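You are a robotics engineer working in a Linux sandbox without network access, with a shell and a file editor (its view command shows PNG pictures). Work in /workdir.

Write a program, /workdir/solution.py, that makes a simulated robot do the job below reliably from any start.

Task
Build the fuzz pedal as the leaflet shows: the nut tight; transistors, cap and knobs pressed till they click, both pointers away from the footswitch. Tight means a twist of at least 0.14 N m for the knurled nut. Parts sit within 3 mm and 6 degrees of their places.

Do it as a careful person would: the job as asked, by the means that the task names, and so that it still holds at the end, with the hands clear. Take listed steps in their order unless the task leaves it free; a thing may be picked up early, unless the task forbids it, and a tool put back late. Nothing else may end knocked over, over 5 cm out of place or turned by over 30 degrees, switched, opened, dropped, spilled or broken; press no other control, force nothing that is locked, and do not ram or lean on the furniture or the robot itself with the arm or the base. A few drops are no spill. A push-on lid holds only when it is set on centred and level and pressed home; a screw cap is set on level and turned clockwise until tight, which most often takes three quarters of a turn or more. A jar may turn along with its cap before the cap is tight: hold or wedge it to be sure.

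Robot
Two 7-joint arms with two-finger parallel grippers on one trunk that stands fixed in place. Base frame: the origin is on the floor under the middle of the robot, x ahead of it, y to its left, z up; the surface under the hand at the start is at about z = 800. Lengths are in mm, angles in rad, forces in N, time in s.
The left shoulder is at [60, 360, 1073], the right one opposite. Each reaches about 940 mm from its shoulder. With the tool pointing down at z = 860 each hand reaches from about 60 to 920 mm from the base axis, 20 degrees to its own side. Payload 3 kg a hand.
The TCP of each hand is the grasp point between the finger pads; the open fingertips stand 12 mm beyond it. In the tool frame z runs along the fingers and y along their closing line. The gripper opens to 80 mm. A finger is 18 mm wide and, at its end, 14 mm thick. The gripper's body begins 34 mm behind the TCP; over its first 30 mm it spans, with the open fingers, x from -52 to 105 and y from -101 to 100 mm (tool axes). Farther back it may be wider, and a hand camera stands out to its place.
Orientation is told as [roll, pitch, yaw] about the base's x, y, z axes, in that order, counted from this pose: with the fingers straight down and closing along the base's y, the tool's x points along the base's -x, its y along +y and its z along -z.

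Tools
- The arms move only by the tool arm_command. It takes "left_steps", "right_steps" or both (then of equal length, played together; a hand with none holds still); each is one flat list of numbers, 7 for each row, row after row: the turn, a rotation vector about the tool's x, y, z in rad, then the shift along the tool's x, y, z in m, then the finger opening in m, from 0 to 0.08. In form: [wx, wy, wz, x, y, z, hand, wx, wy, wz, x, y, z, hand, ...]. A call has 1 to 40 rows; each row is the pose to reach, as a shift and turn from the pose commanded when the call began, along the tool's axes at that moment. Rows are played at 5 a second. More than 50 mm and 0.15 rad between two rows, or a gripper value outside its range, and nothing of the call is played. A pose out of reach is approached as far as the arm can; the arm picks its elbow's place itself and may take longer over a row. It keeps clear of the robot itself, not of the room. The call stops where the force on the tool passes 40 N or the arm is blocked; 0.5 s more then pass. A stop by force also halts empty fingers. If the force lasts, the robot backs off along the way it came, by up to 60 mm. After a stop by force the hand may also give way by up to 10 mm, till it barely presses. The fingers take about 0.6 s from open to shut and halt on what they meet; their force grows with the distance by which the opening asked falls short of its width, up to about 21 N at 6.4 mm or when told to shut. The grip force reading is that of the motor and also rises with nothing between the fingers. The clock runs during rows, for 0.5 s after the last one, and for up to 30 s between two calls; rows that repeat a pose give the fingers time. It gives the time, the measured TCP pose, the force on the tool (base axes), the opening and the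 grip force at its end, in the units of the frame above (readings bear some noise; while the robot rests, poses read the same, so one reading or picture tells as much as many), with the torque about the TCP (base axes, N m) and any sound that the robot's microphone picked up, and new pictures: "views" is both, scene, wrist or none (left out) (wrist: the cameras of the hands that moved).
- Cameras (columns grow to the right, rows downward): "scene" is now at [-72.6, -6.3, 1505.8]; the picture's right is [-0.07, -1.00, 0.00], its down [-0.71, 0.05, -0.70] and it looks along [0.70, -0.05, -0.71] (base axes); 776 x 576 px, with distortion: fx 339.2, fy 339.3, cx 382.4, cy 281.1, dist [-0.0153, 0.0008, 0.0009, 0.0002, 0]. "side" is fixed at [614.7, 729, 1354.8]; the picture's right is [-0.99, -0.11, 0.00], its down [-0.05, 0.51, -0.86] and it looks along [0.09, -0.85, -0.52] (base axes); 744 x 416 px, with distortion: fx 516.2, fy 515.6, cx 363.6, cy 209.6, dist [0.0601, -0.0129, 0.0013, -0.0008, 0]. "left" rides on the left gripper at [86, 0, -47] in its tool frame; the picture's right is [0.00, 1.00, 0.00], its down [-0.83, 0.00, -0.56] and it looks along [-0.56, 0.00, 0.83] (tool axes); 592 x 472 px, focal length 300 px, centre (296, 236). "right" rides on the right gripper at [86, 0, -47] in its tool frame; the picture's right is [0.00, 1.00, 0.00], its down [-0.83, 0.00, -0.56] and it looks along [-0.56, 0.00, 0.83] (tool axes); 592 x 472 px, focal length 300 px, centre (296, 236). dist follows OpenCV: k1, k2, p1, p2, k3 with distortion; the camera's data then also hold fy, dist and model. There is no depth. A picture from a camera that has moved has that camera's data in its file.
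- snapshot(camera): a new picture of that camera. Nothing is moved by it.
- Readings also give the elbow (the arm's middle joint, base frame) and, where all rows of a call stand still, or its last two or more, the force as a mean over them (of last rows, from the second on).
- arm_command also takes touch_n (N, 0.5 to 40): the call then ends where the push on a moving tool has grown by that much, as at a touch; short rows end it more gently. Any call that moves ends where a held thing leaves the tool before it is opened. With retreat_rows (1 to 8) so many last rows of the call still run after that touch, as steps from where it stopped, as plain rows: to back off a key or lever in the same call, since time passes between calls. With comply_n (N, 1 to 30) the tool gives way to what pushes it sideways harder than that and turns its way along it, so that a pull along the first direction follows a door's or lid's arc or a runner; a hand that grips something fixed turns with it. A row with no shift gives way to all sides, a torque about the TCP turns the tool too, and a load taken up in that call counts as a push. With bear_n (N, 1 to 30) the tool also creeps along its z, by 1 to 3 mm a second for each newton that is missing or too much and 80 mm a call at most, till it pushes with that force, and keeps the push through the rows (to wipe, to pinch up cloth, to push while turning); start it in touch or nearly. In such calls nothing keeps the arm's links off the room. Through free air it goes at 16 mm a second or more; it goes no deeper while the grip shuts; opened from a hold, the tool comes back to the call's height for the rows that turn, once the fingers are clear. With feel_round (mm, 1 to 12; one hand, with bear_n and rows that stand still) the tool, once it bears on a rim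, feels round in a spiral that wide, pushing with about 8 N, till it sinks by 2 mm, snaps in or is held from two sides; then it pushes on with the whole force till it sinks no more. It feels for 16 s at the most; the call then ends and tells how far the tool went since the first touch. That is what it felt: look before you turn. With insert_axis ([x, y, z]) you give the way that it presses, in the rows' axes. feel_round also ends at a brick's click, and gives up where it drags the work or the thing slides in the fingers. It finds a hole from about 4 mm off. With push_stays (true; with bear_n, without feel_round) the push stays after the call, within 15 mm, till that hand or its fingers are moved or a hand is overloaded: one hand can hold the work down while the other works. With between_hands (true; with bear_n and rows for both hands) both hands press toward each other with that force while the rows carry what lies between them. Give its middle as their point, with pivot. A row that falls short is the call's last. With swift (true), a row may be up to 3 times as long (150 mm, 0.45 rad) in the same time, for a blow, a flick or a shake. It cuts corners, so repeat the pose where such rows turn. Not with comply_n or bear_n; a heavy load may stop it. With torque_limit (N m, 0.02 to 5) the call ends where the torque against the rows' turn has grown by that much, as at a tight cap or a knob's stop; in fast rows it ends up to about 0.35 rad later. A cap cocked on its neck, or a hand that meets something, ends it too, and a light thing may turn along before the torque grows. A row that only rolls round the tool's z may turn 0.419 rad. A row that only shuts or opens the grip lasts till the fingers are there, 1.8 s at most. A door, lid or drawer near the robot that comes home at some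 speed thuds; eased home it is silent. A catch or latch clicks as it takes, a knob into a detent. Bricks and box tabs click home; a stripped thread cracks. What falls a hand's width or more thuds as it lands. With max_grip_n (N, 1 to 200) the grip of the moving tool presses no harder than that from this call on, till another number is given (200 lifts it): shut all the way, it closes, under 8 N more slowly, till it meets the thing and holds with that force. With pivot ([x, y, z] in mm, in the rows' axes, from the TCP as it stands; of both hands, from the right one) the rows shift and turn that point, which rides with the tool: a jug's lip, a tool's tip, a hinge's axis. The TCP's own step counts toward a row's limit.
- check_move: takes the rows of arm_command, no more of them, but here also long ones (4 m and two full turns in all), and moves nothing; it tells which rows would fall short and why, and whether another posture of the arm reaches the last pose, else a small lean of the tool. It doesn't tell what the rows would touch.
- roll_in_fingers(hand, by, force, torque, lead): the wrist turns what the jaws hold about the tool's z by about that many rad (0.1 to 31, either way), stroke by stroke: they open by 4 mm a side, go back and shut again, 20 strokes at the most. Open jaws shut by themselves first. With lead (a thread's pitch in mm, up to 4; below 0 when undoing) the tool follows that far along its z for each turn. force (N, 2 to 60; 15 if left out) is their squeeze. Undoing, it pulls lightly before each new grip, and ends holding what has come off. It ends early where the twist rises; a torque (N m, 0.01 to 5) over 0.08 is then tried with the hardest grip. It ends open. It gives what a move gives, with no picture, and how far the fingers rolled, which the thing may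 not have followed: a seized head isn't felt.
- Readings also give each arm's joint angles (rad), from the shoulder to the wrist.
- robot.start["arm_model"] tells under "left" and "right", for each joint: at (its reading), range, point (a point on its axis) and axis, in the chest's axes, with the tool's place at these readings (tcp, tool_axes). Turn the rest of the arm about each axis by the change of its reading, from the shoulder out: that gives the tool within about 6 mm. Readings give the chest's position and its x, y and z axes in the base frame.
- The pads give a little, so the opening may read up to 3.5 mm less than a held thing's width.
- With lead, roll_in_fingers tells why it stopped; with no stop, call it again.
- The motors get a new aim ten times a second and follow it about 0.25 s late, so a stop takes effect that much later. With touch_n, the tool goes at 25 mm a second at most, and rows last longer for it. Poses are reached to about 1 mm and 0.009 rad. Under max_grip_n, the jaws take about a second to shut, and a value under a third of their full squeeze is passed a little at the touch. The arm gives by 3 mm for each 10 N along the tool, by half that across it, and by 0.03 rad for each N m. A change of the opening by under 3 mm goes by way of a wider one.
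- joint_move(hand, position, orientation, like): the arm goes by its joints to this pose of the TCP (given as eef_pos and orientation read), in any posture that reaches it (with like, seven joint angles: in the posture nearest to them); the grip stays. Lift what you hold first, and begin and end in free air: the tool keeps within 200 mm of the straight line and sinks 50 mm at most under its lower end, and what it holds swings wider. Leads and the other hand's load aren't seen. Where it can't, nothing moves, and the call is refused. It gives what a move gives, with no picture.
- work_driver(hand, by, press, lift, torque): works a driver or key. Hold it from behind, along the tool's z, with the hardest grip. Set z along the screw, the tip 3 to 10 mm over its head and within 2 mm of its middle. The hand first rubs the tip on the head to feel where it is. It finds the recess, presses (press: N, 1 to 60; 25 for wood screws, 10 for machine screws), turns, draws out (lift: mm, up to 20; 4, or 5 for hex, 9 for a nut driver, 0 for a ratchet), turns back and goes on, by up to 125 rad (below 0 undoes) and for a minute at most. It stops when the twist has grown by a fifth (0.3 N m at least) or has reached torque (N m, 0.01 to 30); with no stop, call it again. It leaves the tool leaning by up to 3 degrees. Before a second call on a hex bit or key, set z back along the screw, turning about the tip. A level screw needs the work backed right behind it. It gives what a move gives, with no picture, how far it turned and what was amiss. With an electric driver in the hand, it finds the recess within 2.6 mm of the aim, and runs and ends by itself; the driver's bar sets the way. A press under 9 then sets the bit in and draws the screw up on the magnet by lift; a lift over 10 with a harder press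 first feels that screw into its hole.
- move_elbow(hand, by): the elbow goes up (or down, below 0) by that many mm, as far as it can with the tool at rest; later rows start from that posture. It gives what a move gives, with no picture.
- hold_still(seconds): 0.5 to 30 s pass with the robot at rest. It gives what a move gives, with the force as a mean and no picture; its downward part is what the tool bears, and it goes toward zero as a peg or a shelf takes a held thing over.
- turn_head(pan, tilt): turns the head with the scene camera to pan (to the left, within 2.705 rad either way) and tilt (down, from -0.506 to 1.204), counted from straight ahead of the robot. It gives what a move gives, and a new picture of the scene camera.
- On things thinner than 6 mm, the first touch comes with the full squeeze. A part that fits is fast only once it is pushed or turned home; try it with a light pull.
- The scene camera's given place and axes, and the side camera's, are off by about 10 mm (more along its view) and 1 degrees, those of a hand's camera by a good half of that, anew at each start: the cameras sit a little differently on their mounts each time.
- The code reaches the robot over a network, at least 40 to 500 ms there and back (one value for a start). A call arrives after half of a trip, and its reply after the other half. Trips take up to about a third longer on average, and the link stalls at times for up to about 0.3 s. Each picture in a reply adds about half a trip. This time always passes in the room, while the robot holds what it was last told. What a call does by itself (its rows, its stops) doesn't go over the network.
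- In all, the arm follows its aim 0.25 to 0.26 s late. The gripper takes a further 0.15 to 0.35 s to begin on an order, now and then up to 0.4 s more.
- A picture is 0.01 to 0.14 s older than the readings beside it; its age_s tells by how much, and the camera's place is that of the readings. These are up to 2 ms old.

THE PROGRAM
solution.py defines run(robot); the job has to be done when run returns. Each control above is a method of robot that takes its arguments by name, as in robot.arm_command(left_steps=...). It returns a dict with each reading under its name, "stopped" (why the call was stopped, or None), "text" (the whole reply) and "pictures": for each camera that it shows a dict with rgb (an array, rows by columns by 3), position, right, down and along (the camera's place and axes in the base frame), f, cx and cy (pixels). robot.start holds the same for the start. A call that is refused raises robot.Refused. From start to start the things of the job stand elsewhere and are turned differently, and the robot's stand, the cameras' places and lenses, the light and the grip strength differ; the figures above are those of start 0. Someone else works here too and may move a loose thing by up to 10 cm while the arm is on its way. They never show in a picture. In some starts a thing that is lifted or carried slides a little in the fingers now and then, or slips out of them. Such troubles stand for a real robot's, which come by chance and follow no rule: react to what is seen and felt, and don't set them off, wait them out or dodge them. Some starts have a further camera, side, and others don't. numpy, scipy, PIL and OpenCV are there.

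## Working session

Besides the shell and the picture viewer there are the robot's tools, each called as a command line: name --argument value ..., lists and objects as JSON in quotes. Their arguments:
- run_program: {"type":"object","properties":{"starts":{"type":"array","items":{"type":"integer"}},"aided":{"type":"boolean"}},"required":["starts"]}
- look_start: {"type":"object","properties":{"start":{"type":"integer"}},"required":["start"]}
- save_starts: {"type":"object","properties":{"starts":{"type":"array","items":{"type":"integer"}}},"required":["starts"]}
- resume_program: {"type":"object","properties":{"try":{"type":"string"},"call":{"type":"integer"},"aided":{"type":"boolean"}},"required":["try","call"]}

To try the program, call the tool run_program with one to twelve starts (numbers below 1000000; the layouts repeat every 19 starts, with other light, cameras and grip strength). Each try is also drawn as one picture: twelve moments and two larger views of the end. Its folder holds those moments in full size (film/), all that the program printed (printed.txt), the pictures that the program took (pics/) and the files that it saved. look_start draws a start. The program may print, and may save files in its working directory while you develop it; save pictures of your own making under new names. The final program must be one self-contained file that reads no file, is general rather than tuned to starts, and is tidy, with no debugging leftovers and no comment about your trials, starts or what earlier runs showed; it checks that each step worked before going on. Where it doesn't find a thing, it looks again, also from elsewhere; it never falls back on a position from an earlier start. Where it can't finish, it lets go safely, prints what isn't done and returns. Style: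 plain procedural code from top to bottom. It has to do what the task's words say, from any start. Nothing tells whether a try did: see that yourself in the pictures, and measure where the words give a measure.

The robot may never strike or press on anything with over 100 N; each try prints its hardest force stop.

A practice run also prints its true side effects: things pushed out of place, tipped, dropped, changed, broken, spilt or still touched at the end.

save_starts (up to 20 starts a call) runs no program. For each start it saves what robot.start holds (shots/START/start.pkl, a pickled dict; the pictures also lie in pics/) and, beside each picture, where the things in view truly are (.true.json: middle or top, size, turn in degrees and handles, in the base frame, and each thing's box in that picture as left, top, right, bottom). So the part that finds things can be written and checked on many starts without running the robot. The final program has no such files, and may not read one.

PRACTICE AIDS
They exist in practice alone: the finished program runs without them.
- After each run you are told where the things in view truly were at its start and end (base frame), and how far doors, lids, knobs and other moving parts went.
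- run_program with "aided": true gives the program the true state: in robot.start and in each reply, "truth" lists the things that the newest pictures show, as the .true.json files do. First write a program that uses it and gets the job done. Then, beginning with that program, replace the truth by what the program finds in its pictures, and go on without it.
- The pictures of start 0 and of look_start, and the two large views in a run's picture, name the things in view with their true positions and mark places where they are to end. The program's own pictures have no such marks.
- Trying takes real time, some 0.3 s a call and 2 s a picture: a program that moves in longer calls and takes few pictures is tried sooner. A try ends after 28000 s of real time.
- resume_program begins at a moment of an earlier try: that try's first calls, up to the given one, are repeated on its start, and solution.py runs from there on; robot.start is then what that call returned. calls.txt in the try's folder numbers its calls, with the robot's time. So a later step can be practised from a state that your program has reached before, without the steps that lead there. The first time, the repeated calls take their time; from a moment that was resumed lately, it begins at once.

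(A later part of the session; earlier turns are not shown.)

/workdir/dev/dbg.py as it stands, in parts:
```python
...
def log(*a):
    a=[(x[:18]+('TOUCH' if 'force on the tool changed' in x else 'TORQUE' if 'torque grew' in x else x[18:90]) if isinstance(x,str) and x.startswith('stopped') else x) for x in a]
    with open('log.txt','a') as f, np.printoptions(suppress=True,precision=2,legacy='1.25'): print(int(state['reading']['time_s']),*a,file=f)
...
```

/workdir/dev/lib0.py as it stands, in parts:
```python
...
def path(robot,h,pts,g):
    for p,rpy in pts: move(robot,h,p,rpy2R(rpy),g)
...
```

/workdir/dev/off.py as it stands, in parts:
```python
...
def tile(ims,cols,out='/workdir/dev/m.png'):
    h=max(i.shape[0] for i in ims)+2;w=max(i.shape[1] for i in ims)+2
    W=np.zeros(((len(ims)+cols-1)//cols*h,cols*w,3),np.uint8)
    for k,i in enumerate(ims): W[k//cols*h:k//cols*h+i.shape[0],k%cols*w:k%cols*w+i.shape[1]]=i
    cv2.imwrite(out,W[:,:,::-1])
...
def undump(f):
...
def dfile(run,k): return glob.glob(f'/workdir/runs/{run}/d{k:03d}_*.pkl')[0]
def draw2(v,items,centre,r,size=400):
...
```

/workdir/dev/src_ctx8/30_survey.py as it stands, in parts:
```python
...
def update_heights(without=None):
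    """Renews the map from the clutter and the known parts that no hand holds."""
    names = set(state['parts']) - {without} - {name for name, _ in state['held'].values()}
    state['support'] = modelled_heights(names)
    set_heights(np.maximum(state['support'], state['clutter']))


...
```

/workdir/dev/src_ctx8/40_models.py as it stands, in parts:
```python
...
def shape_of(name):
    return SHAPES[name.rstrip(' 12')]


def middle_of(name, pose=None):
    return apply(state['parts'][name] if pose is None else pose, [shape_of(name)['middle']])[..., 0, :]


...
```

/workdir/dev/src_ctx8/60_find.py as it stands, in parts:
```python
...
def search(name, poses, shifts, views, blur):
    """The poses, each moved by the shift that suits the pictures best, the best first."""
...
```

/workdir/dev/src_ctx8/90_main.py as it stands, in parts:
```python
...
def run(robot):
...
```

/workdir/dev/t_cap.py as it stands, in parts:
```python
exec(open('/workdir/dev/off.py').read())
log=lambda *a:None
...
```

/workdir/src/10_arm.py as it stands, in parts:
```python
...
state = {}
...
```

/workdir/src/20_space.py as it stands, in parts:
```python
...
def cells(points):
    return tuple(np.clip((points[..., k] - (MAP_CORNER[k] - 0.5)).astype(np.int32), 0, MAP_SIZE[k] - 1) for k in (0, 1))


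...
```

run_program --starts '[190,192,193,194,196,198,200,202,204,205,206,208]' --aided true

```text
start 190: the program ran to its end; ended at 1529 s after 673 calls; force stops 0; side effects: none; picture: runs/036_start190/film.png
truly, at the start (base frame, mm): fuzz circuit board middle [659.0, -100.0, 840.0], turned -90.0 degrees; nine volt battery middle [777.0, -156.0, 816.0], turned -79.0 degrees; pedal cover middle [615.0, 105.0, 829.0], turned -90.0 degrees; germanium transistor middle [556.0, -246.0, 820.0], turned 81.0 degrees; germanium transistor middle [509.0, 32.0, 808.0], turned 86.0 degrees; knurled nut middle [730.0, 124.0, 805.0], turned 60.0 degrees; footswitch cap middle [491.0, 107.0, 806.0], turned 45.0 degrees; pointer knob middle [729.0, 248.0, 808.0], turned -48.0 degrees; pointer knob middle [753.0, 76.0, 808.0], turned -98.0 degrees; jack plug middle [768.0, -260.0, 807.0], turned -90.0 degrees; jack plug middle [768.0, -300.0, 807.0], turned -90.0 degrees; jack plug middle [776.0, -133.0, 807.0], turned -74.0 degrees; jack plug middle [765.0, -95.0, 807.0], turned -74.0 degrees; fuzz pedal leaflet middle [615.0, -485.0, 933.0], turned -90.0 degrees; cable tester in socket middle [822.0, -30.0, 841.0], turned to 0.0 degrees (shut 0.0, open 30.0); pedal base middle [615.0, 0.0, 846.0], turned -90.0 degrees
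truly, at the end (base frame, mm): fuzz circuit board middle [647.0, -1.0, 846.0], turned -89.0 degrees; nine volt battery middle [587.0, -1.0, 828.0], turned -91.0 degrees; pedal cover middle [615.0, 1.0, 837.0], turned -90.0 degrees; germanium transistor middle [632.0, -15.0, 838.0], turned 139.0 degrees; knurled nut middle [554.0, 0.0, 859.0], turned 85.0 degrees; footswitch cap middle [555.0, 0.0, 880.0], turned -5.0 degrees; pointer knob middle [668.0, 14.0, 864.0], turned -94.0 degrees; pointer knob middle [669.0, -15.0, 864.0], turned -92.0 degrees; fuzz pedal leaflet middle [615.0, -485.0, 933.0], turned -90.0 degrees
truly, parts that move: cable tester in socket turns from 0 (shut) to 30 (open) degrees: 0 at the start, 0 to 0 on the way, 0 at the end; cable tester out socket turns from 0 (shut) to 30 (open) degrees: 0 at the start, 0 to 0 on the way, 0 at the end; cable tester test button slides from 0 (shut) to 3 (open) mm: -0 at the start, -0 to -0 on the way, -0 at the end
The pedal is built.

start 192: the program ran to its end; ended at 837 s after 467 calls; force stops 0; side effects: none; picture: runs/036_start192/film.png
truly, at the start (base frame, mm): fuzz circuit board middle [809.0, -150.0, 840.0], turned -90.0 degrees; nine volt battery middle [680.0, -166.0, 820.0], turned -108.0 degrees; pedal cover middle [718.0, 158.0, 829.0], turned -16.0 degrees; germanium transistor middle [942.0, -171.0, 805.0], turned -20.0 degrees; germanium transistor middle [717.0, -107.0, 820.0], turned 179.0 degrees; knurled nut middle [891.0, -55.0, 805.0], turned 175.0 degrees; footswitch cap middle [644.0, -272.0, 806.0], turned 57.0 degrees; pointer knob middle [642.0, -5.0, 808.0], turned -126.0 degrees; pointer knob middle [807.0, 234.0, 808.0], turned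 87.0 degrees; pedal base middle [765.0, -50.0, 846.0], turned -90.0 degrees; pedal work board middle [765.0, -50.0, 810.0], turned -90.0 degrees
truly, at the end (base frame, mm): fuzz circuit board middle [797.0, -50.0, 846.0], turned -89.0 degrees; nine volt battery middle [680.0, -166.0, 820.0], turned -108.0 degrees; pedal cover middle [718.0, 158.0, 829.0], turned -16.0 degrees; germanium transistor middle [942.0, -171.0, 805.0], turned -20.0 degrees; germanium transistor middle [781.0, -36.0, 843.0], turned -56.0 degrees; knurled nut middle [906.0, -111.0, 805.0], turned 174.0 degrees; footswitch cap middle [644.0, -272.0, 806.0], turned 57.0 degrees; pointer knob middle [642.0, -5.0, 808.0], turned -126.0 degrees; pointer knob middle [807.0, 234.0, 808.0], turned 87.0 degrees
truly, parts that move: cable tester out socket turns from 0 (shut) to 30 (open) degrees: 0 at the start, 0 to 0 on the way, 0 at the end; cable tester test button slides from 0 (shut) to 3 (open) mm: -0 at the start, -0 to -0 on the way, -0 at the end; cable tester in socket turns from 0 (shut) to 30 (open) degrees: 0 at the start, 0 to 0 on the way, 0 at the end
Stopped, as the transistor 2 could not be fitted. Not done: transistor 2, battery, cover, nut, cap, cream knob, blue knob.

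start 193: the program ran to its end; ended at 1914 s after 948 calls; force stops 0; side effects: none; picture: runs/036_start193/film.png
truly, at the start (base frame, mm): fuzz circuit board middle [760.0, 0.0, 840.0], turned -90.0 degrees; nine volt battery middle [863.0, -18.0, 814.0], turned -54.0 degrees; pedal cover middle [715.0, 205.0, 829.0], turned -90.0 degrees; germanium transistor middle [667.0, -47.0, 820.0], turned -56.0 degrees; germanium transistor middle [857.0, 124.0, 808.0], turned 90.0 degrees; knurled nut middle [726.0, 400.0, 805.0], turned 57.0 degrees; footswitch cap middle [625.0, -29.0, 818.0], turned 0.0 degrees; pointer knob middle [844.0, 198.0, 808.0], turned 72.0 degrees; pointer knob middle [677.0, 390.0, 808.0], turned -60.0 degrees; pedal base middle [715.0, 100.0, 846.0], turned -90.0 degrees; fuzz pedal leaflet middle [715.0, -385.0, 933.0], turned -90.0 degrees; pedal work board middle [715.0, 100.0, 810.0], turned -90.0 degrees; jack plug middle [864.0, -51.0, 807.0], turned -127.0 degrees; jack plug middle [864.0, -175.0, 807.0], turned -81.0 degrees; jack plug middle [868.0, -199.0, 807.0], turned -88.0 degrees; jack plug middle [889.0, -19.0, 807.0], turned -128.0 degrees
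truly, at the end (base frame, mm): fuzz circuit board middle [747.0, 99.0, 846.0], turned -89.0 degrees; nine volt battery middle [688.0, 100.0, 828.0], turned -91.0 degrees; pedal cover middle [714.0, 100.0, 837.0], turned -90.0 degrees; germanium transistor middle [731.0, 113.0, 837.0], turned -77.0 degrees; germanium transistor middle [732.0, 85.0, 837.0], turned 176.0 degrees; knurled nut middle [655.0, 100.0, 859.0], turned -118.0 degrees; footswitch cap middle [655.0, 100.0, 878.0], turned -107.0 degrees; pointer knob middle [768.0, 114.0, 864.0], turned -101.0 degrees; pointer knob middle [769.0, 85.0, 864.0], turned -94.0 degrees
truly, parts that move: cable tester test button slides from 0 (shut) to 3 (open) mm: -0 at the start, -0 to -0 on the way, -0 at the end; cable tester in socket turns from 0 (shut) to 30 (open) degrees: 0 at the start, 0 to 0 on the way, 0 at the end; cable tester out socket turns from 0 (shut) to 30 (open) degrees: 0 at the start, 0 to 0 on the way, 0 at the end
The pedal is built.
These have clicked home but look askew: transistor 2, transistor 2, cream knob.

start 194: the program ran to its end; ended at 1507 s after 683 calls; force stops 0; side effects: none; picture: runs/036_start194/film.png
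truly, at the start (base frame, mm): fuzz circuit board middle [809.0, -100.0, 840.0], turned -90.0 degrees; nine volt battery middle [881.0, -195.0, 816.0], turned -28.0 degrees; pedal cover middle [765.0, 105.0, 829.0], turned -90.0 degrees; germanium transistor middle [656.0, -50.0, 808.0], turned -18.0 degrees; germanium transistor middle [848.0, -242.0, 820.0], turned 42.0 degrees; knurled nut middle [888.0, -6.0, 805.0], turned -90.0 degrees; footswitch cap middle [749.0, -211.0, 818.0], turned 115.0 degrees; pointer knob middle [890.0, 152.0, 808.0], turned -23.0 degrees; pointer knob middle [642.0, 81.0, 810.0], turned 95.0 degrees; pedal base middle [765.0, 0.0, 846.0], turned -90.0 degrees; pedal work board middle [765.0, 0.0, 810.0], turned -90.0 degrees; fuzz pedal leaflet middle [765.0, -485.0, 933.0], turned -90.0 degrees; hook-up wire middle [910.0, 189.0, 802.0], turned -90.0 degrees
truly, at the end (base frame, mm): fuzz circuit board middle [798.0, -1.0, 846.0], turned -90.0 degrees; nine volt battery middle [738.0, 0.0, 828.0], turned -89.0 degrees; pedal cover middle [765.0, -2.0, 837.0], turned -90.0 degrees; germanium transistor middle [782.0, -15.0, 837.0], turned 121.0 degrees; germanium transistor middle [782.0, 13.0, 837.0], turned -148.0 degrees; knurled nut middle [888.0, -6.0, 805.0], turned -90.0 degrees; footswitch cap middle [749.0, -211.0, 818.0], turned 115.0 degrees; pointer knob middle [890.0, 152.0, 808.0], turned -23.0 degrees; pointer knob middle [642.0, 81.0, 810.0], turned 95.0 degrees
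truly, parts that move: cable tester test button slides from 0 (shut) to 3 (open) mm: -0 at the start, -0 to -0 on the way, -0 at the end; cable tester out socket turns from 0 (shut) to 30 (open) degrees: 0 at the start, 0 to 0 on the way, 0 at the end; cable tester in socket turns from 0 (shut) to 30 (open) degrees: 0 at the start, 0 to 0 on the way, 0 at the end
Stopped, as the nut could not be fitted. Not done: nut, cap, cream knob, blue knob.

start 196: the program ran to its end; ended at 1674 s after 917 calls; force stops 0; side effects: none; picture: runs/036_start196/film.png
truly, at the start (base frame, mm): fuzz circuit board middle [709.0, -150.0, 840.0], turned -90.0 degrees; nine volt battery middle [631.0, -230.0, 820.0], turned -91.0 degrees; pedal cover middle [665.0, 55.0, 829.0], turned -90.0 degrees; germanium transistor middle [619.0, -103.0, 820.0], turned -170.0 degrees; germanium transistor middle [550.0, -172.0, 808.0], turned -40.0 degrees; knurled nut middle [793.0, 67.0, 805.0], turned -48.0 degrees; footswitch cap middle [572.0, -258.0, 818.0], turned -173.0 degrees; pointer knob middle [795.0, 117.0, 810.0], turned -100.0 degrees; pointer knob middle [778.0, -4.0, 813.0], turned -134.0 degrees; fuzz pedal leaflet middle [665.0, -535.0, 933.0], turned -90.0 degrees; pedal base middle [665.0, -50.0, 846.0], turned -90.0 degrees; jack plug middle [818.0, -310.0, 807.0], turned -90.0 degrees; jack plug middle [818.0, -350.0, 807.0], turned -90.0 degrees; pedal work board middle [665.0, -50.0, 810.0], turned -90.0 degrees; jack plug middle [818.0, -215.0, 807.0], turned -90.0 degrees; jack plug middle [818.0, -175.0, 807.0], turned -90.0 degrees
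truly, at the end (base frame, mm): fuzz circuit board middle [697.0, -48.0, 846.0], turned -87.0 degrees; nine volt battery middle [637.0, -49.0, 828.0], turned -90.0 degrees; pedal cover middle [664.0, -48.0, 837.0], turned -88.0 degrees; germanium transistor middle [681.0, -35.0, 837.0], turned 163.0 degrees; germanium transistor middle [682.0, -63.0, 838.0], turned 6.0 degrees; knurled nut middle [605.0, -50.0, 859.0], turned -155.0 degrees; footswitch cap middle [605.0, -50.0, 878.0], turned -19.0 degrees; pointer knob middle [718.0, -32.0, 864.0], turned -90.0 degrees; pointer knob middle [719.0, -61.0, 865.0], turned -94.0 degrees; fuzz pedal leaflet middle [665.0, -535.0, 933.0], turned -90.0 degrees
truly, parts that move: cable tester out socket turns from 0 (shut) to 30 (open) degrees: 0 at the start, 0 to 0 on the way, 0 at the end; cable tester test button slides from 0 (shut) to 3 (open) mm: -0 at the start, -0 to -0 on the way, -0 at the end; cable tester in socket turns from 0 (shut) to 30 (open) degrees: 0 at the start, 0 to 0 on the way, 0 at the end
The pedal is built.
These have clicked home but look askew: transistor 1, transistor 1, transistor 1.

start 198: the program ran to its end; ended at 1384 s after 676 calls; force stops 0; side effects: none; picture: runs/036_start198/film.png
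truly, at the start (base frame, mm): fuzz circuit board middle [759.0, -200.0, 840.0], turned -90.0 degrees; nine volt battery middle [632.0, 115.0, 820.0], turned -85.0 degrees; pedal cover middle [780.0, 113.0, 829.0], turned -96.0 degrees; germanium transistor middle [616.0, -277.0, 820.0], turned -138.0 degrees; germanium transistor middle [788.0, -265.0, 820.0], turned -32.0 degrees; knurled nut middle [845.0, -100.0, 805.0], turned -139.0 degrees; footswitch cap middle [716.0, -273.0, 818.0], turned 162.0 degrees; pointer knob middle [604.0, 174.0, 808.0], turned -69.0 degrees; pointer knob middle [857.0, 47.0, 808.0], turned -158.0 degrees; pedal base middle [715.0, -100.0, 846.0], turned -90.0 degrees; pedal work board middle [715.0, -100.0, 810.0], turned -90.0 degrees; fuzz pedal leaflet middle [715.0, -585.0, 933.0], turned -90.0 degrees
truly, at the end (base frame, mm): fuzz circuit board middle [746.0, -99.0, 846.0], turned -88.0 degrees; nine volt battery middle [687.0, -100.0, 828.0], turned -89.0 degrees; pedal cover middle [714.0, -99.0, 837.0], turned -89.0 degrees; germanium transistor middle [732.0, -114.0, 837.0], turned -157.0 degrees; germanium transistor middle [730.0, -86.0, 837.0], turned 27.0 degrees; knurled nut middle [654.0, -100.0, 859.0], turned -91.0 degrees; footswitch cap middle [654.0, -100.0, 878.0], turned 29.0 degrees; pointer knob middle [767.0, -84.0, 864.0], turned -90.0 degrees; pointer knob middle [769.0, -113.0, 864.0], turned -87.0 degrees
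truly, parts that move: cable tester out socket turns from 0 (shut) to 30 (open) degrees: 0 at the start, 0 to 0 on the way, 0 at the end; cable tester test button slides from 0 (shut) to 3 (open) mm: -0 at the start, -0 to -0 on the way, -0 at the end; cable tester in socket turns from 0 (shut) to 30 (open) degrees: 0 at the start, 0 to 0 on the way, 0 at the end; cell tester test button slides from 0 (shut) to 3 (open) mm: -0 at the start, -0 to -0 on the way, -0 at the end; valve tester heater knob turns from 0 (shut) to 120 (open) degrees: 0 at the start, 0 to 0 on the way, 0 at the end
The pedal is built.

start 200: the program ran to its end; ended at 1339 s after 745 calls; force stops 0; side effects: none; picture: runs/036_start200/film.png
truly, at the start (base frame, mm): fuzz circuit board middle [759.0, -200.0, 840.0], turned -90.0 degrees; nine volt battery middle [610.0, -282.0, 819.0], turned 170.0 degrees; pedal cover middle [673.0, 80.0, 829.0], turned -83.0 degrees; germanium transistor middle [835.0, -179.0, 808.0], turned -71.0 degrees; germanium transistor middle [730.0, -311.0, 820.0], turned -176.0 degrees; knurled nut middle [850.0, -72.0, 805.0], turned -73.0 degrees; footswitch cap middle [592.0, -177.0, 806.0], turned -160.0 degrees; pointer knob middle [828.0, 39.0, 814.0], turned 44.0 degrees; pointer knob middle [783.0, 157.0, 820.0], turned 53.0 degrees; pedal base middle [715.0, -100.0, 846.0], turned -90.0 degrees; pedal work board middle [715.0, -100.0, 810.0], turned -90.0 degrees; fuzz pedal leaflet middle [715.0, -585.0, 933.0], turned -90.0 degrees; hook-up wire middle [860.0, 88.0, 802.0], turned -90.0 degrees
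truly, at the end (base frame, mm): fuzz circuit board middle [742.0, -98.0, 846.0], turned -90.0 degrees; nine volt battery middle [681.0, -95.0, 828.0], turned -92.0 degrees; pedal cover middle [710.0, -97.0, 837.0], turned -91.0 degrees; germanium transistor middle [726.0, -112.0, 837.0], turned -128.0 degrees; germanium transistor middle [726.0, -84.0, 837.0], turned 20.0 degrees; knurled nut middle [650.0, -95.0, 859.0], turned 8.0 degrees; footswitch cap middle [650.0, -95.0, 878.0], turned -144.0 degrees; pointer knob middle [763.0, -84.0, 864.0], turned -94.0 degrees; pointer knob middle [763.0, -113.0, 864.0], turned -91.0 degrees
truly, parts that move: cable tester out socket turns from 0 (shut) to 30 (open) degrees: 0 at the start, 0 to 0 on the way, 0 at the end; cable tester test button slides from 0 (shut) to 3 (open) mm: -0 at the start, -0 to -0 on the way, -0 at the end; cable tester in socket turns from 0 (shut) to 30 (open) degrees: 0 at the start, 0 to 0 on the way, 0 at the end
The pedal is built.

start 202: the program ran to its end; ended at 603 s after 299 calls; force stops 0; side effects: none; picture: runs/036_start202/film.png
truly, at the start (base frame, mm): fuzz circuit board middle [759.0, -150.0, 840.0], turned -90.0 degrees; nine volt battery middle [589.0, -162.0, 813.0], turned -107.0 degrees; pedal cover middle [715.0, 55.0, 829.0], turned -90.0 degrees; germanium transistor middle [846.0, 34.0, 808.0], turned 65.0 degrees; germanium transistor middle [847.0, -268.0, 808.0], turned -2.0 degrees; knurled nut middle [844.0, -106.0, 805.0], turned 109.0 degrees; footswitch cap middle [598.0, -277.0, 806.0], turned 31.0 degrees; pointer knob middle [597.0, 137.0, 808.0], turned -28.0 degrees; pointer knob middle [603.0, -15.0, 808.0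], turned -40.0 degrees; fuzz pedal leaflet middle [715.0, -535.0, 933.0], turned -90.0 degrees; pedal base middle [715.0, -50.0, 846.0], turned -90.0 degrees; hook-up wire middle [860.0, 138.0, 802.0], turned -90.0 degrees; pedal work board middle [715.0, -50.0, 810.0], turned -90.0 degrees; pedal circuit board middle [915.0, 140.0, 810.0], turned -90.0 degrees; soldering iron middle [965.0, 270.0, 848.0], turned -90.0 degrees; cable tester out socket middle [922.0, 20.0, 841.0], turned to 0.0 degrees (shut 0.0, open 30.0)
truly, at the end (base frame, mm): fuzz circuit board middle [747.0, -50.0, 846.0], turned -89.0 degrees; nine volt battery middle [589.0, -162.0, 813.0], turned -107.0 degrees; pedal cover middle [715.0, 55.0, 829.0], turned -90.0 degrees; germanium transistor middle [731.0, -36.0, 843.0], turned 93.0 degrees; germanium transistor middle [847.0, -268.0, 808.0], turned -2.0 degrees; knurled nut middle [844.0, -106.0, 805.0], turned 109.0 degrees; footswitch cap middle [598.0, -277.0, 806.0], turned 31.0 degrees; pointer knob middle [597.0, 137.0, 808.0], turned -28.0 degrees; pointer knob middle [603.0, -15.0, 808.0], turned -40.0 degrees
truly, parts that move: cable tester out socket turns from 0 (shut) to 30 (open) degrees: 0 at the start, 0 to 0 on the way, 0 at the end; cable tester test button slides from 0 (shut) to 3 (open) mm: -0 at the start, -0 to -0 on the way, -0 at the end; cable tester in socket turns from 0 (shut) to 30 (open) degrees: 0 at the start, 0 to 0 on the way, 0 at the end
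Stopped, as a move was refused (row 1 steps farther than a row can; nothing moved). Not done: transistor 2, battery, cover, nut, cap, cream knob, blue knob.

start 204: the program ran to its end; ended at 980 s after 426 calls; force stops 0; side effects: none; picture: runs/036_start204/film.png
truly, at the start (base frame, mm): fuzz circuit board middle [759.0, -50.0, 840.0], turned -90.0 degrees; nine volt battery middle [896.0, -50.0, 808.0], turned 81.0 degrees; pedal cover middle [715.0, 155.0, 829.0], turned -90.0 degrees; germanium transistor middle [877.0, -175.0, 806.0], turned 135.0 degrees; germanium transistor middle [591.0, 112.0, 808.0], turned -84.0 degrees; knurled nut middle [763.0, 255.0, 817.0], turned 46.0 degrees; footswitch cap middle [601.0, -116.0, 806.0], turned -40.0 degrees; pointer knob middle [721.0, 333.0, 808.0], turned -56.0 degrees; pointer knob middle [592.0, -29.0, 810.0], turned -72.0 degrees; fuzz pedal leaflet middle [715.0, -435.0, 933.0], turned -90.0 degrees; pedal base middle [715.0, 50.0, 846.0], turned -90.0 degrees; pedal work board middle [715.0, 50.0, 810.0], turned -90.0 degrees
truly, at the end (base frame, mm): fuzz circuit board middle [748.0, 50.0, 846.0], turned -90.0 degrees; nine volt battery middle [896.0, -50.0, 808.0], turned 81.0 degrees; pedal cover middle [715.0, 155.0, 829.0], turned -90.0 degrees; germanium transistor middle [877.0, -175.0, 806.0], turned 135.0 degrees; germanium transistor middle [733.0, 64.0, 843.0], turned 81.0 degrees; knurled nut middle [763.0, 255.0, 817.0], turned 46.0 degrees; footswitch cap middle [601.0, -116.0, 806.0], turned -40.0 degrees; pointer knob middle [721.0, 333.0, 808.0], turned -56.0 degrees; pointer knob middle [592.0, -29.0, 810.0], turned -72.0 degrees
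truly, parts that move: cable tester test button slides from 0 (shut) to 3 (open) mm: -0 at the start, -0 to -0 on the way, -0 at the end; cable tester out socket turns from 0 (shut) to 30 (open) degrees: 0 at the start, 0 to 0 on the way, 0 at the end; cable tester in socket turns from 0 (shut) to 30 (open) degrees: 0 at the start, 0 to 0 on the way, 0 at the end
Stopped, as the transistor 2 could not be fitted. Not done: transistor 2, battery, cover, nut, cap, cream knob, blue knob.

start 205: the program ran to its end; ended at 1364 s after 759 calls; force stops 0; side effects: none; picture: runs/036_start205/film.png
truly, at the start (base frame, mm): fuzz circuit board middle [759.0, -50.0, 840.0], turned -90.0 degrees; nine volt battery middle [919.0, -82.0, 816.0], turned 68.0 degrees; pedal cover middle [814.0, 205.0, 829.0], turned -7.0 degrees; germanium transistor middle [682.0, -181.0, 820.0], turned 168.0 degrees; germanium transistor middle [730.0, -182.0, 820.0], turned 125.0 degrees; knurled nut middle [706.0, 234.0, 817.0], turned -171.0 degrees; footswitch cap middle [605.0, 48.0, 812.0], turned 122.0 degrees; pointer knob middle [720.0, 281.0, 820.0], turned -1.0 degrees; pointer knob middle [830.0, 14.0, 810.0], turned 99.0 degrees; fuzz pedal leaflet middle [715.0, -435.0, 933.0], turned -90.0 degrees; jack plug middle [868.0, -250.0, 807.0], turned -90.0 degrees; jack plug middle [868.0, -210.0, 807.0], turned -90.0 degrees; pedal base middle [715.0, 50.0, 846.0], turned -90.0 degrees; cell tester middle [900.0, -370.0, 814.0], turned -90.0 degrees; pedal work board middle [715.0, 50.0, 810.0], turned -90.0 degrees
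truly, at the end (base frame, mm): fuzz circuit board middle [748.0, 55.0, 846.0], turned -85.0 degrees; nine volt battery middle [688.0, 51.0, 828.0], turned -87.0 degrees; pedal cover middle [715.0, 53.0, 837.0], turned -85.0 degrees; germanium transistor middle [731.0, 67.0, 837.0], turned -98.0 degrees; germanium transistor middle [734.0, 39.0, 838.0], turned -93.0 degrees; knurled nut middle [656.0, 50.0, 859.0], turned -175.0 degrees; footswitch cap middle [656.0, 50.0, 878.0], turned -17.0 degrees; pointer knob middle [768.0, 71.0, 865.0], turned -86.0 degrees; pointer knob middle [771.0, 43.0, 865.0], turned -84.0 degrees
truly, parts that move: cable tester test button slides from 0 (shut) to 3 (open) mm: -0 at the start, -0 to -0 on the way, -0 at the end; cable tester out socket turns from 0 (shut) to 30 (open) degrees: 0 at the start, 0 to 0 on the way, 0 at the end; cable tester in socket turns from 0 (shut) to 30 (open) degrees: 0 at the start, 0 to 0 on the way, 0 at the end
The pedal is built.

start 206: the program ran to its end; ended at 1399 s after 671 calls; force stops 0; side effects: none; picture: runs/036_start206/film.png
truly, at the start (base frame, mm): fuzz circuit board middle [759.0, -150.0, 840.0], turned -90.0 degrees; nine volt battery middle [657.0, -284.0, 820.0], turned 136.0 degrees; pedal cover middle [755.0, 59.0, 829.0], turned 93.0 degrees; germanium transistor middle [825.0, -271.0, 808.0], turned -30.0 degrees; germanium transistor middle [762.0, 6.0, 820.0], turned -50.0 degrees; knurled nut middle [798.0, 266.0, 805.0], turned -144.0 degrees; footswitch cap middle [593.0, -11.0, 806.0], turned 90.0 degrees; pointer knob middle [645.0, 184.0, 820.0], turned 37.0 degrees; pointer knob middle [780.0, 132.0, 820.0], turned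 120.0 degrees; pedal base middle [715.0, -50.0, 846.0], turned -90.0 degrees; pedal work board middle [715.0, -50.0, 810.0], turned -90.0 degrees; fuzz pedal leaflet middle [715.0, -535.0, 933.0], turned -90.0 degrees; hook-up wire middle [860.0, 138.0, 802.0], turned -90.0 degrees; jack plug middle [868.0, -215.0, 807.0], turned -90.0 degrees; soldering iron middle [965.0, 270.0, 848.0], turned -90.0 degrees; jack plug middle [868.0, -175.0, 807.0], turned -90.0 degrees
truly, at the end (base frame, mm): fuzz circuit board middle [751.0, -45.0, 846.0], turned -86.0 degrees; pedal cover middle [719.0, -46.0, 837.0], turned -87.0 degrees; germanium transistor middle [737.0, -61.0, 838.0], turned 138.0 degrees; knurled nut middle [658.0, -48.0, 859.0], turned -177.0 degrees; footswitch cap middle [658.0, -48.0, 878.0], turned 43.0 degrees; pointer knob middle [772.0, -29.0, 865.0], turned -94.0 degrees; pointer knob middle [773.0, -58.0, 865.0], turned -89.0 degrees
truly, parts that move: cable tester out socket turns from 0 (shut) to 30 (open) degrees: 0 at the start, 0 to 0 on the way, 0 at the end; cable tester test button slides from 0 (shut) to 3 (open) mm: -0 at the start, -0 to -0 on the way, -0 at the end; cable tester in socket turns from 0 (shut) to 30 (open) degrees: 0 at the start, 0 to 0 on the way, 0 at the end; soldering station heat knob turns from 0 (shut) to 120 (open) degrees: 0 at the start, 0 to 0 on the way, 0 at the end
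The pedal is built.
These have clicked home but look askew: cream knob, blue knob.

start 208: the program ran to its end; ended at 1480 s after 684 calls; force stops 0; side effects: none; picture: runs/036_start208/film.png
truly, at the start (base frame, mm): fuzz circuit board middle [809.0, -100.0, 840.0], turned -90.0 degrees; nine volt battery middle [725.0, 110.0, 820.0], turned 75.0 degrees; pedal cover middle [811.0, 149.0, 829.0], turned 178.0 degrees; germanium transistor middle [761.0, -57.0, 820.0], turned -100.0 degrees; germanium transistor middle [769.0, -250.0, 820.0], turned -179.0 degrees; knurled nut middle [897.0, 233.0, 805.0], turned -30.0 degrees; footswitch cap middle [888.0, -4.0, 806.0], turned -105.0 degrees; pointer knob middle [712.0, 190.0, 820.0], turned 55.0 degrees; pointer knob middle [653.0, 54.0, 814.0], turned -178.0 degrees; fuzz pedal leaflet middle [765.0, -485.0, 933.0], turned -90.0 degrees; pedal base middle [765.0, 0.0, 846.0], turned -90.0 degrees; pedal work board middle [765.0, 0.0, 810.0], turned -90.0 degrees; jack plug middle [918.0, -260.0, 807.0], turned -90.0 degrees; jack plug middle [918.0, -300.0, 807.0], turned -90.0 degrees; jack plug middle [918.0, -165.0, 807.0], turned -90.0 degrees; hook-up wire middle [910.0, 188.0, 802.0], turned -90.0 degrees
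truly, at the end (base frame, mm): fuzz circuit board middle [799.0, 1.0, 846.0], turned -88.0 degrees; nine volt battery middle [738.0, 1.0, 828.0], turned -90.0 degrees; pedal cover middle [766.0, 2.0, 837.0], turned -90.0 degrees; germanium transistor middle [783.0, 14.0, 838.0], turned 164.0 degrees; germanium transistor middle [784.0, -14.0, 838.0], turned -42.0 degrees; knurled nut middle [706.0, 1.0, 859.0], turned -101.0 degrees; footswitch cap middle [888.0, -4.0, 806.0], turned -105.0 degrees; pointer knob middle [712.0, 190.0, 820.0], turned 55.0 degrees; pointer knob middle [653.0, 54.0, 814.0], turned -178.0 degrees
truly, parts that move: cable tester test button slides from 0 (shut) to 3 (open) mm: -0 at the start, -0 to -0 on the way, -0 at the end; cable tester out socket turns from 0 (shut) to 30 (open) degrees: 0 at the start, 0 to 0 on the way, 0 at the end; cable tester in socket turns from 0 (shut) to 30 (open) degrees: 0 at the start, 0 to 0 on the way, 0 at the end
Stopped, as the cap could not be fitted. Not done: cap, cream knob, blue knob.
```

```bash
cd /workdir; cat > dev/A <<'E'
#!/usr/bin/env python3
"""A run... : anomalies only"""
import sys,glob,re,os
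W=int(os.environ.get('W',130))
def nums(s): return [float(x) for x in re.findall(r'-?\d+\.?\d*(?:e-?\d+)?',s)]
for r in sys.argv[1:]:
  for d in sorted(glob.glob(f'/workdir/runs/*{r}*')):
    print('==',os.path.basename(d)); out=[]; pecks=0; prev=None
    for l in open(d+'/log.txt'):
        l=re.sub(r' +',' ',l.replace('np.float64','').strip()); w=l.split(); k=w[1] if len(w)>1 else ''
        if k=='peck': pecks+=1; continue
        if pecks>5: out.append(f'{w[0]} ({pecks} pecks)')
        pecks=0
        show=k in('DROP','HARD','ASIDE','NO','travel','END','seating','meeting','offered','taking') or (k=='STEP' and w[-1]!='0') or (k=='inspect' and 'False' in l) or (k=='plan' and 'seat' not in l) or (k=='heard:' and 'snap' not in l)
        if k=='locate':
            m=nums(re.findall(r'\[[^\]]*\]',l)[1]); off=nums(re.findall(r'\[[^\]]*\]',l)[2]); show=m[0]<.5 or m[1]<.25 or max(map(abs,off))>4
        if k=='over': m=nums(l.split('[')[1]); show=m[0]<.3 or m[-1]>2
        if k=='down': show=float(w[-1])>2.8
        if k=='grip': show=not float(w[3])-3.5<float(w[4])<float(w[3])+2
        if k=='in': b=re.findall(r'\[[^\]]*\]',l); show=max(nums(b[2]))<.4 or max(map(abs,nums(b[0])))>2 or max(map(abs,nums(b[1])))>5
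        if k=='survey': show=bool(re.search(r"[\[ ]'[a-z 12]+'[,\]]",re.sub(r'\([^)]*\)','',l))); l=re.sub(r'\([^)]*\),? ?','',l)
        if k=='assembly':
            b=re.findall(r'\[[^\]]*\]',l); show=float(w[2])<.5 or max(map(abs,nums(b[0])))>1.8
        if show: out.append(l[:W])
    print('\n'.join(out))
E
chmod +x dev/A; dev/A 036_start192 036_start194 036_start202 036_start204 036_start208
```

```text
== 036_start192
199 ASIDE nut 6.07166031154427
210 over nut [ 0.18 0.04 -68.45] 0.9
252 DROP board [ 809. -150. 881.] 0.0
252 STEP fit_part board 1
427 plan transistor 2 ('right', 'rest', 8.8, 16, 27, 43)
446 down stopped in row 4 (TOUCH 6.22
447 STEP fit_part transistor 2 1
475 plan transistor 2 ('right', 'rest', 8.5, 16, 28, 44)
489 down stopped in row 2 (TOUCH 6.36
490 STEP fit_part transistor 2 2
518 plan transistor 2 ('right', 'rest', 8.7, 16, 27, 45)
532 down stopped in row 2 (TOUCH 6.34
533 STEP fit_part transistor 2 3
560 plan transistor 2 ('right', 'rest', 8.9, 16, 32, 44)
574 down stopped in row 3 (TOUCH 5.11
575 STEP fit_part transistor 2 4
604 plan transistor 2 ('right', 'rest', 8.5, 16, 34, 43)
617 down stopped in row 4 (TOUCH 6.19
618 STEP fit_part transistor 2 5
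645 plan transistor 2 ('right', 'rest', 8.5, 16, 28, 42)
658 down stopped in row 3 (TOUCH 6.56
659 STEP fit_part transistor 2 6
685 plan transistor 2 ('right', 'rest', 8.4, 16, 30, 44)
697 down stopped in row 2 (TOUCH 6.4
699 STEP fit_part transistor 2 7
725 plan transistor 2 ('right', 'rest', 8.2, 16, 28, 43)
739 down stopped in row 3 (TOUCH 6.28
741 STEP fit_part transistor 2 8
768 plan transistor 2 ('right', 'rest', 9.1, 16, 35, 44)
782 down stopped in row 2 (TOUCH 6.09
784 STEP fit_part transistor 2 9
813 plan transistor 2 ('right', 'rest', 8.7, 16, 27, 46)
827 down stopped in row 2 (TOUCH 6.06
837 END the transistor 2 could not be fitted []
== 036_start194
212 ASIDE nut None
474 inspect transistor 1 [ -1.7 -3.4 -12.9] [ 8.1 28.5 136.6] [ 0.55 0.74 87.34] False TRUE [778.0, 11.0, 842.0] y162.0 t36
474 STEP fit_part transistor 1 1
504 locate transistor 1 [780. 14.5 838.9] tilt 34 yaw -139.8 [ 0.49 0.71 109.06] off [-1.5 0.6 10.4] TRUE [778.0, 11.0, 842.0] y16
678 plan battery ('right', 'rest', 7.9, 25.6, 43, 34)
703 down stopped in row 4 (TOUCH 2.91
704 STEP fit_part battery 1
750 plan battery ('right', 'rest', 8.0, 25.6, 44, 39)
779 down stopped in row 4 (TOUCH 4.1
781 STEP fit_part battery 2
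829 plan battery ('right', 'rest', 8.0, 25.6, 44, 38)
880 STEP fit_part battery 3
1113 NO PLAN nut False
1113 plan nut None
1113 STEP fit_part nut 1
1161 NO PLAN nut False
1161 plan nut None
1161 STEP fit_part nut 2
1202 NO PLAN nut False
1202 plan nut None
1202 STEP fit_part nut 3
1242 NO PLAN nut False
1242 plan nut None
1242 STEP fit_part nut 4
1282 NO PLAN nut False
1282 plan nut None
1282 STEP fit_part nut 5
1323 NO PLAN nut False
1323 plan nut None
1323 STEP fit_part nut 6
1366 NO PLAN nut False
1366 plan nut None
1366 STEP fit_part nut 7
1407 NO PLAN nut False
1407 plan nut None
1407 STEP fit_part nut 8
1449 NO PLAN nut False
1449 plan nut None
1449 STEP fit_part nut 9
1489 NO PLAN nut False
1489 plan nut None
1506 END the nut could not be fitted []
== 036_start202
209 ASIDE transistor 2 None
383 NO PLAN transistor 2 False
383 plan transistor 2 None
383 STEP fit_part transistor 2 1
420 NO PLAN transistor 2 False
420 plan transistor 2 None
420 STEP fit_part transistor 2 2
456 NO PLAN transistor 2 False
456 plan transistor 2 None
456 STEP fit_part transistor 2 3
502 NO PLAN transistor 2 False
502 plan transistor 2 None
502 STEP fit_part transistor 2 4
536 locate transistor 2 [ 901.9 -311.4 805.4] tilt 95 yaw 106.6 [ 0.47 0.41 34.61] off [ 0.7 -0.2 -0. ] TRUE [847.0, -268.0, 808.0
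545 travel right None 150.6 [ 811. -232. 974.] [ 872. -280. 1022.] [-0.29 1.21 1.26 0.86 -1.57 1.55 -3.65] [ 0.22 0.72 0. 1.29 -0.
556 travel right None 114.9 [ 854. -201. 974.] [ 866. -246. 1010.] [-0.36 1.22 1.31 0.98 -1.5 1.45 -3.64] [ 0.25 0.99 0. 0.82 -0.2
566 travel right None 93.7 [ 811. -232. 974.] [ 843. -236. 999.] [-0.46 1.3 1.48 1.11 -1.57 1.52 -3.64] [ 0.22 0.72 0. 1.29 -0.27 
575 travel right None 96.7 [ 854. -201. 974.] [ 847. -231. 1003.] [-0.41 1.31 1.48 1.04 -1.55 1.54 -3.65] [ 0.25 0.99 0. 0.82 -0.2
580 travel right None 655.0 [ 340. -440. 1150.] [ 838. -237. 1016.] [-0.46 1.28 1.49 1.11 -1.54 1.55 -3.64] [-0.28 -0.87 -0. 2.61 
585 travel left None 147.7 [ 677. -181. 1098.] [ 705. -55. 1160.] [ 0.42 0.62 0.26 1.03 -0.19 1.29 0.11] [ 0.73 0.88 0. 0.73 -0.03
602 END a move was refused (row 1 steps farther than a row can; nothing moved) []
== 036_start204
229 ASIDE transistor 2 None
434 NO PLAN transistor 2 False
434 plan transistor 2 None
434 STEP fit_part transistor 2 1
482 NO PLAN transistor 2 False
482 plan transistor 2 None
482 STEP fit_part transistor 2 2
543 NO PLAN transistor 2 False
543 plan transistor 2 None
543 STEP fit_part transistor 2 3
604 NO PLAN transistor 2 False
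604 plan transistor 2 None
604 STEP fit_part transistor 2 4
663 NO PLAN transistor 2 False
663 plan transistor 2 None
663 STEP fit_part transistor 2 5
723 NO PLAN transistor 2 False
723 plan transistor 2 None
723 STEP fit_part transistor 2 6
787 NO PLAN transistor 2 False
787 plan transistor 2 None
787 STEP fit_part transistor 2 7
851 NO PLAN transistor 2 False
851 plan transistor 2 None
851 STEP fit_part transistor 2 8
908 NO PLAN transistor 2 False
908 plan transistor 2 None
908 STEP fit_part transistor 2 9
966 NO PLAN transistor 2 False
966 plan transistor 2 None
979 END the transistor 2 could not be fitted []
== 036_start208
198 ASIDE cap None
896 NO PLAN cap False
896 plan cap None
896 STEP fit_part cap 1
956 NO PLAN cap False
956 plan cap None
956 STEP fit_part cap 2
1020 NO PLAN cap False
1020 plan cap None
1020 STEP fit_part cap 3
1084 NO PLAN cap False
1084 plan cap None
1084 STEP fit_part cap 4
1148 NO PLAN cap False
1148 plan cap None
1148 STEP fit_part cap 5
1210 NO PLAN cap False
1210 plan cap None
1210 STEP fit_part cap 6
1274 NO PLAN cap False
1274 plan cap None
1274 STEP fit_part cap 7
1336 NO PLAN cap False
1336 plan cap None
1336 STEP fit_part cap 8
1394 NO PLAN cap False
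1394 plan cap None
1394 STEP fit_part cap 9
1456 NO PLAN cap False
1456 plan cap None
1479 END the cap could not be fitted []
```

```bash
cd /workdir; cat > dev/t_map.py <<'E'
# t_map.py run:k:name ... -> height maps round the part + a picture
exec(open('/workdir/dev/off.py').read())
log=lambda *a:None
ims=[]
for a in sys.argv[1:]:
    run,k,name=a.split(':'); name=name.replace('_',' ')
    d=undump(dfile(run,int(k))); update_heights(without=name); c=middle_of(name); i,j=cells(c); R=170
    Hh=np.pad(np.maximum(state['clutter'],state['support']),R,constant_values=800)[i:i+2*R,j:j+2*R][::-1,::-1]
    im=cv2.applyColorMap(np.uint8(np.clip(np.sqrt((Hh-800).clip(0))*22,0,255)),cv2.COLORMAP_TURBO)[:,:,::-1].copy()
    cv2.circle(im,(R,R),int(shape_of(name)['size'].max()/2),(255,255,255),1); cv2.putText(im,a[9:],(3,12),0,0.4,(255,255,255))
    v=min(d['views'],key=lambda v:-v['given'][2,3]) 
    ims+=[im,draw2(v,[],c,150,2*R)]
tile(ims,4)
E
for r in 192 194 202 204 208; do echo $r $(ls runs/036_start$r | grep -E 'locate_(nut|cap|transistor2)' | head -4); done
```

```text
192 d003_locate_nut.pkl d017_locate_transistor2.pkl d019_locate_transistor2.pkl d022_locate_transistor2.pkl
194 d003_locate_nut.pkl d012_locate_transistor2.pkl d041_locate_nut.pkl d042_locate_nut.pkl
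202 d003_locate_transistor2.pkl d012_locate_transistor2.pkl d013_locate_transistor2.pkl d015_locate_transistor2.pkl
204 d003_locate_transistor2.pkl d012_locate_transistor2.pkl d013_locate_transistor2.pkl d015_locate_transistor2.pkl
208 d003_locate_cap.pkl d012_locate_transistor2.pkl d025_locate_nut.pkl d030_locate_cap.pkl
```

```bash
cd /workdir; OMP_NUM_THREADS=1 python3 dev/t_map.py 036_start192:17:transistor_2 036_start194:3:nut 036_start202:3:transistor_2 036_start204:3:transistor_2 036_start208:3:cap 036_start194:41:nut
```

```text
(no output)
```

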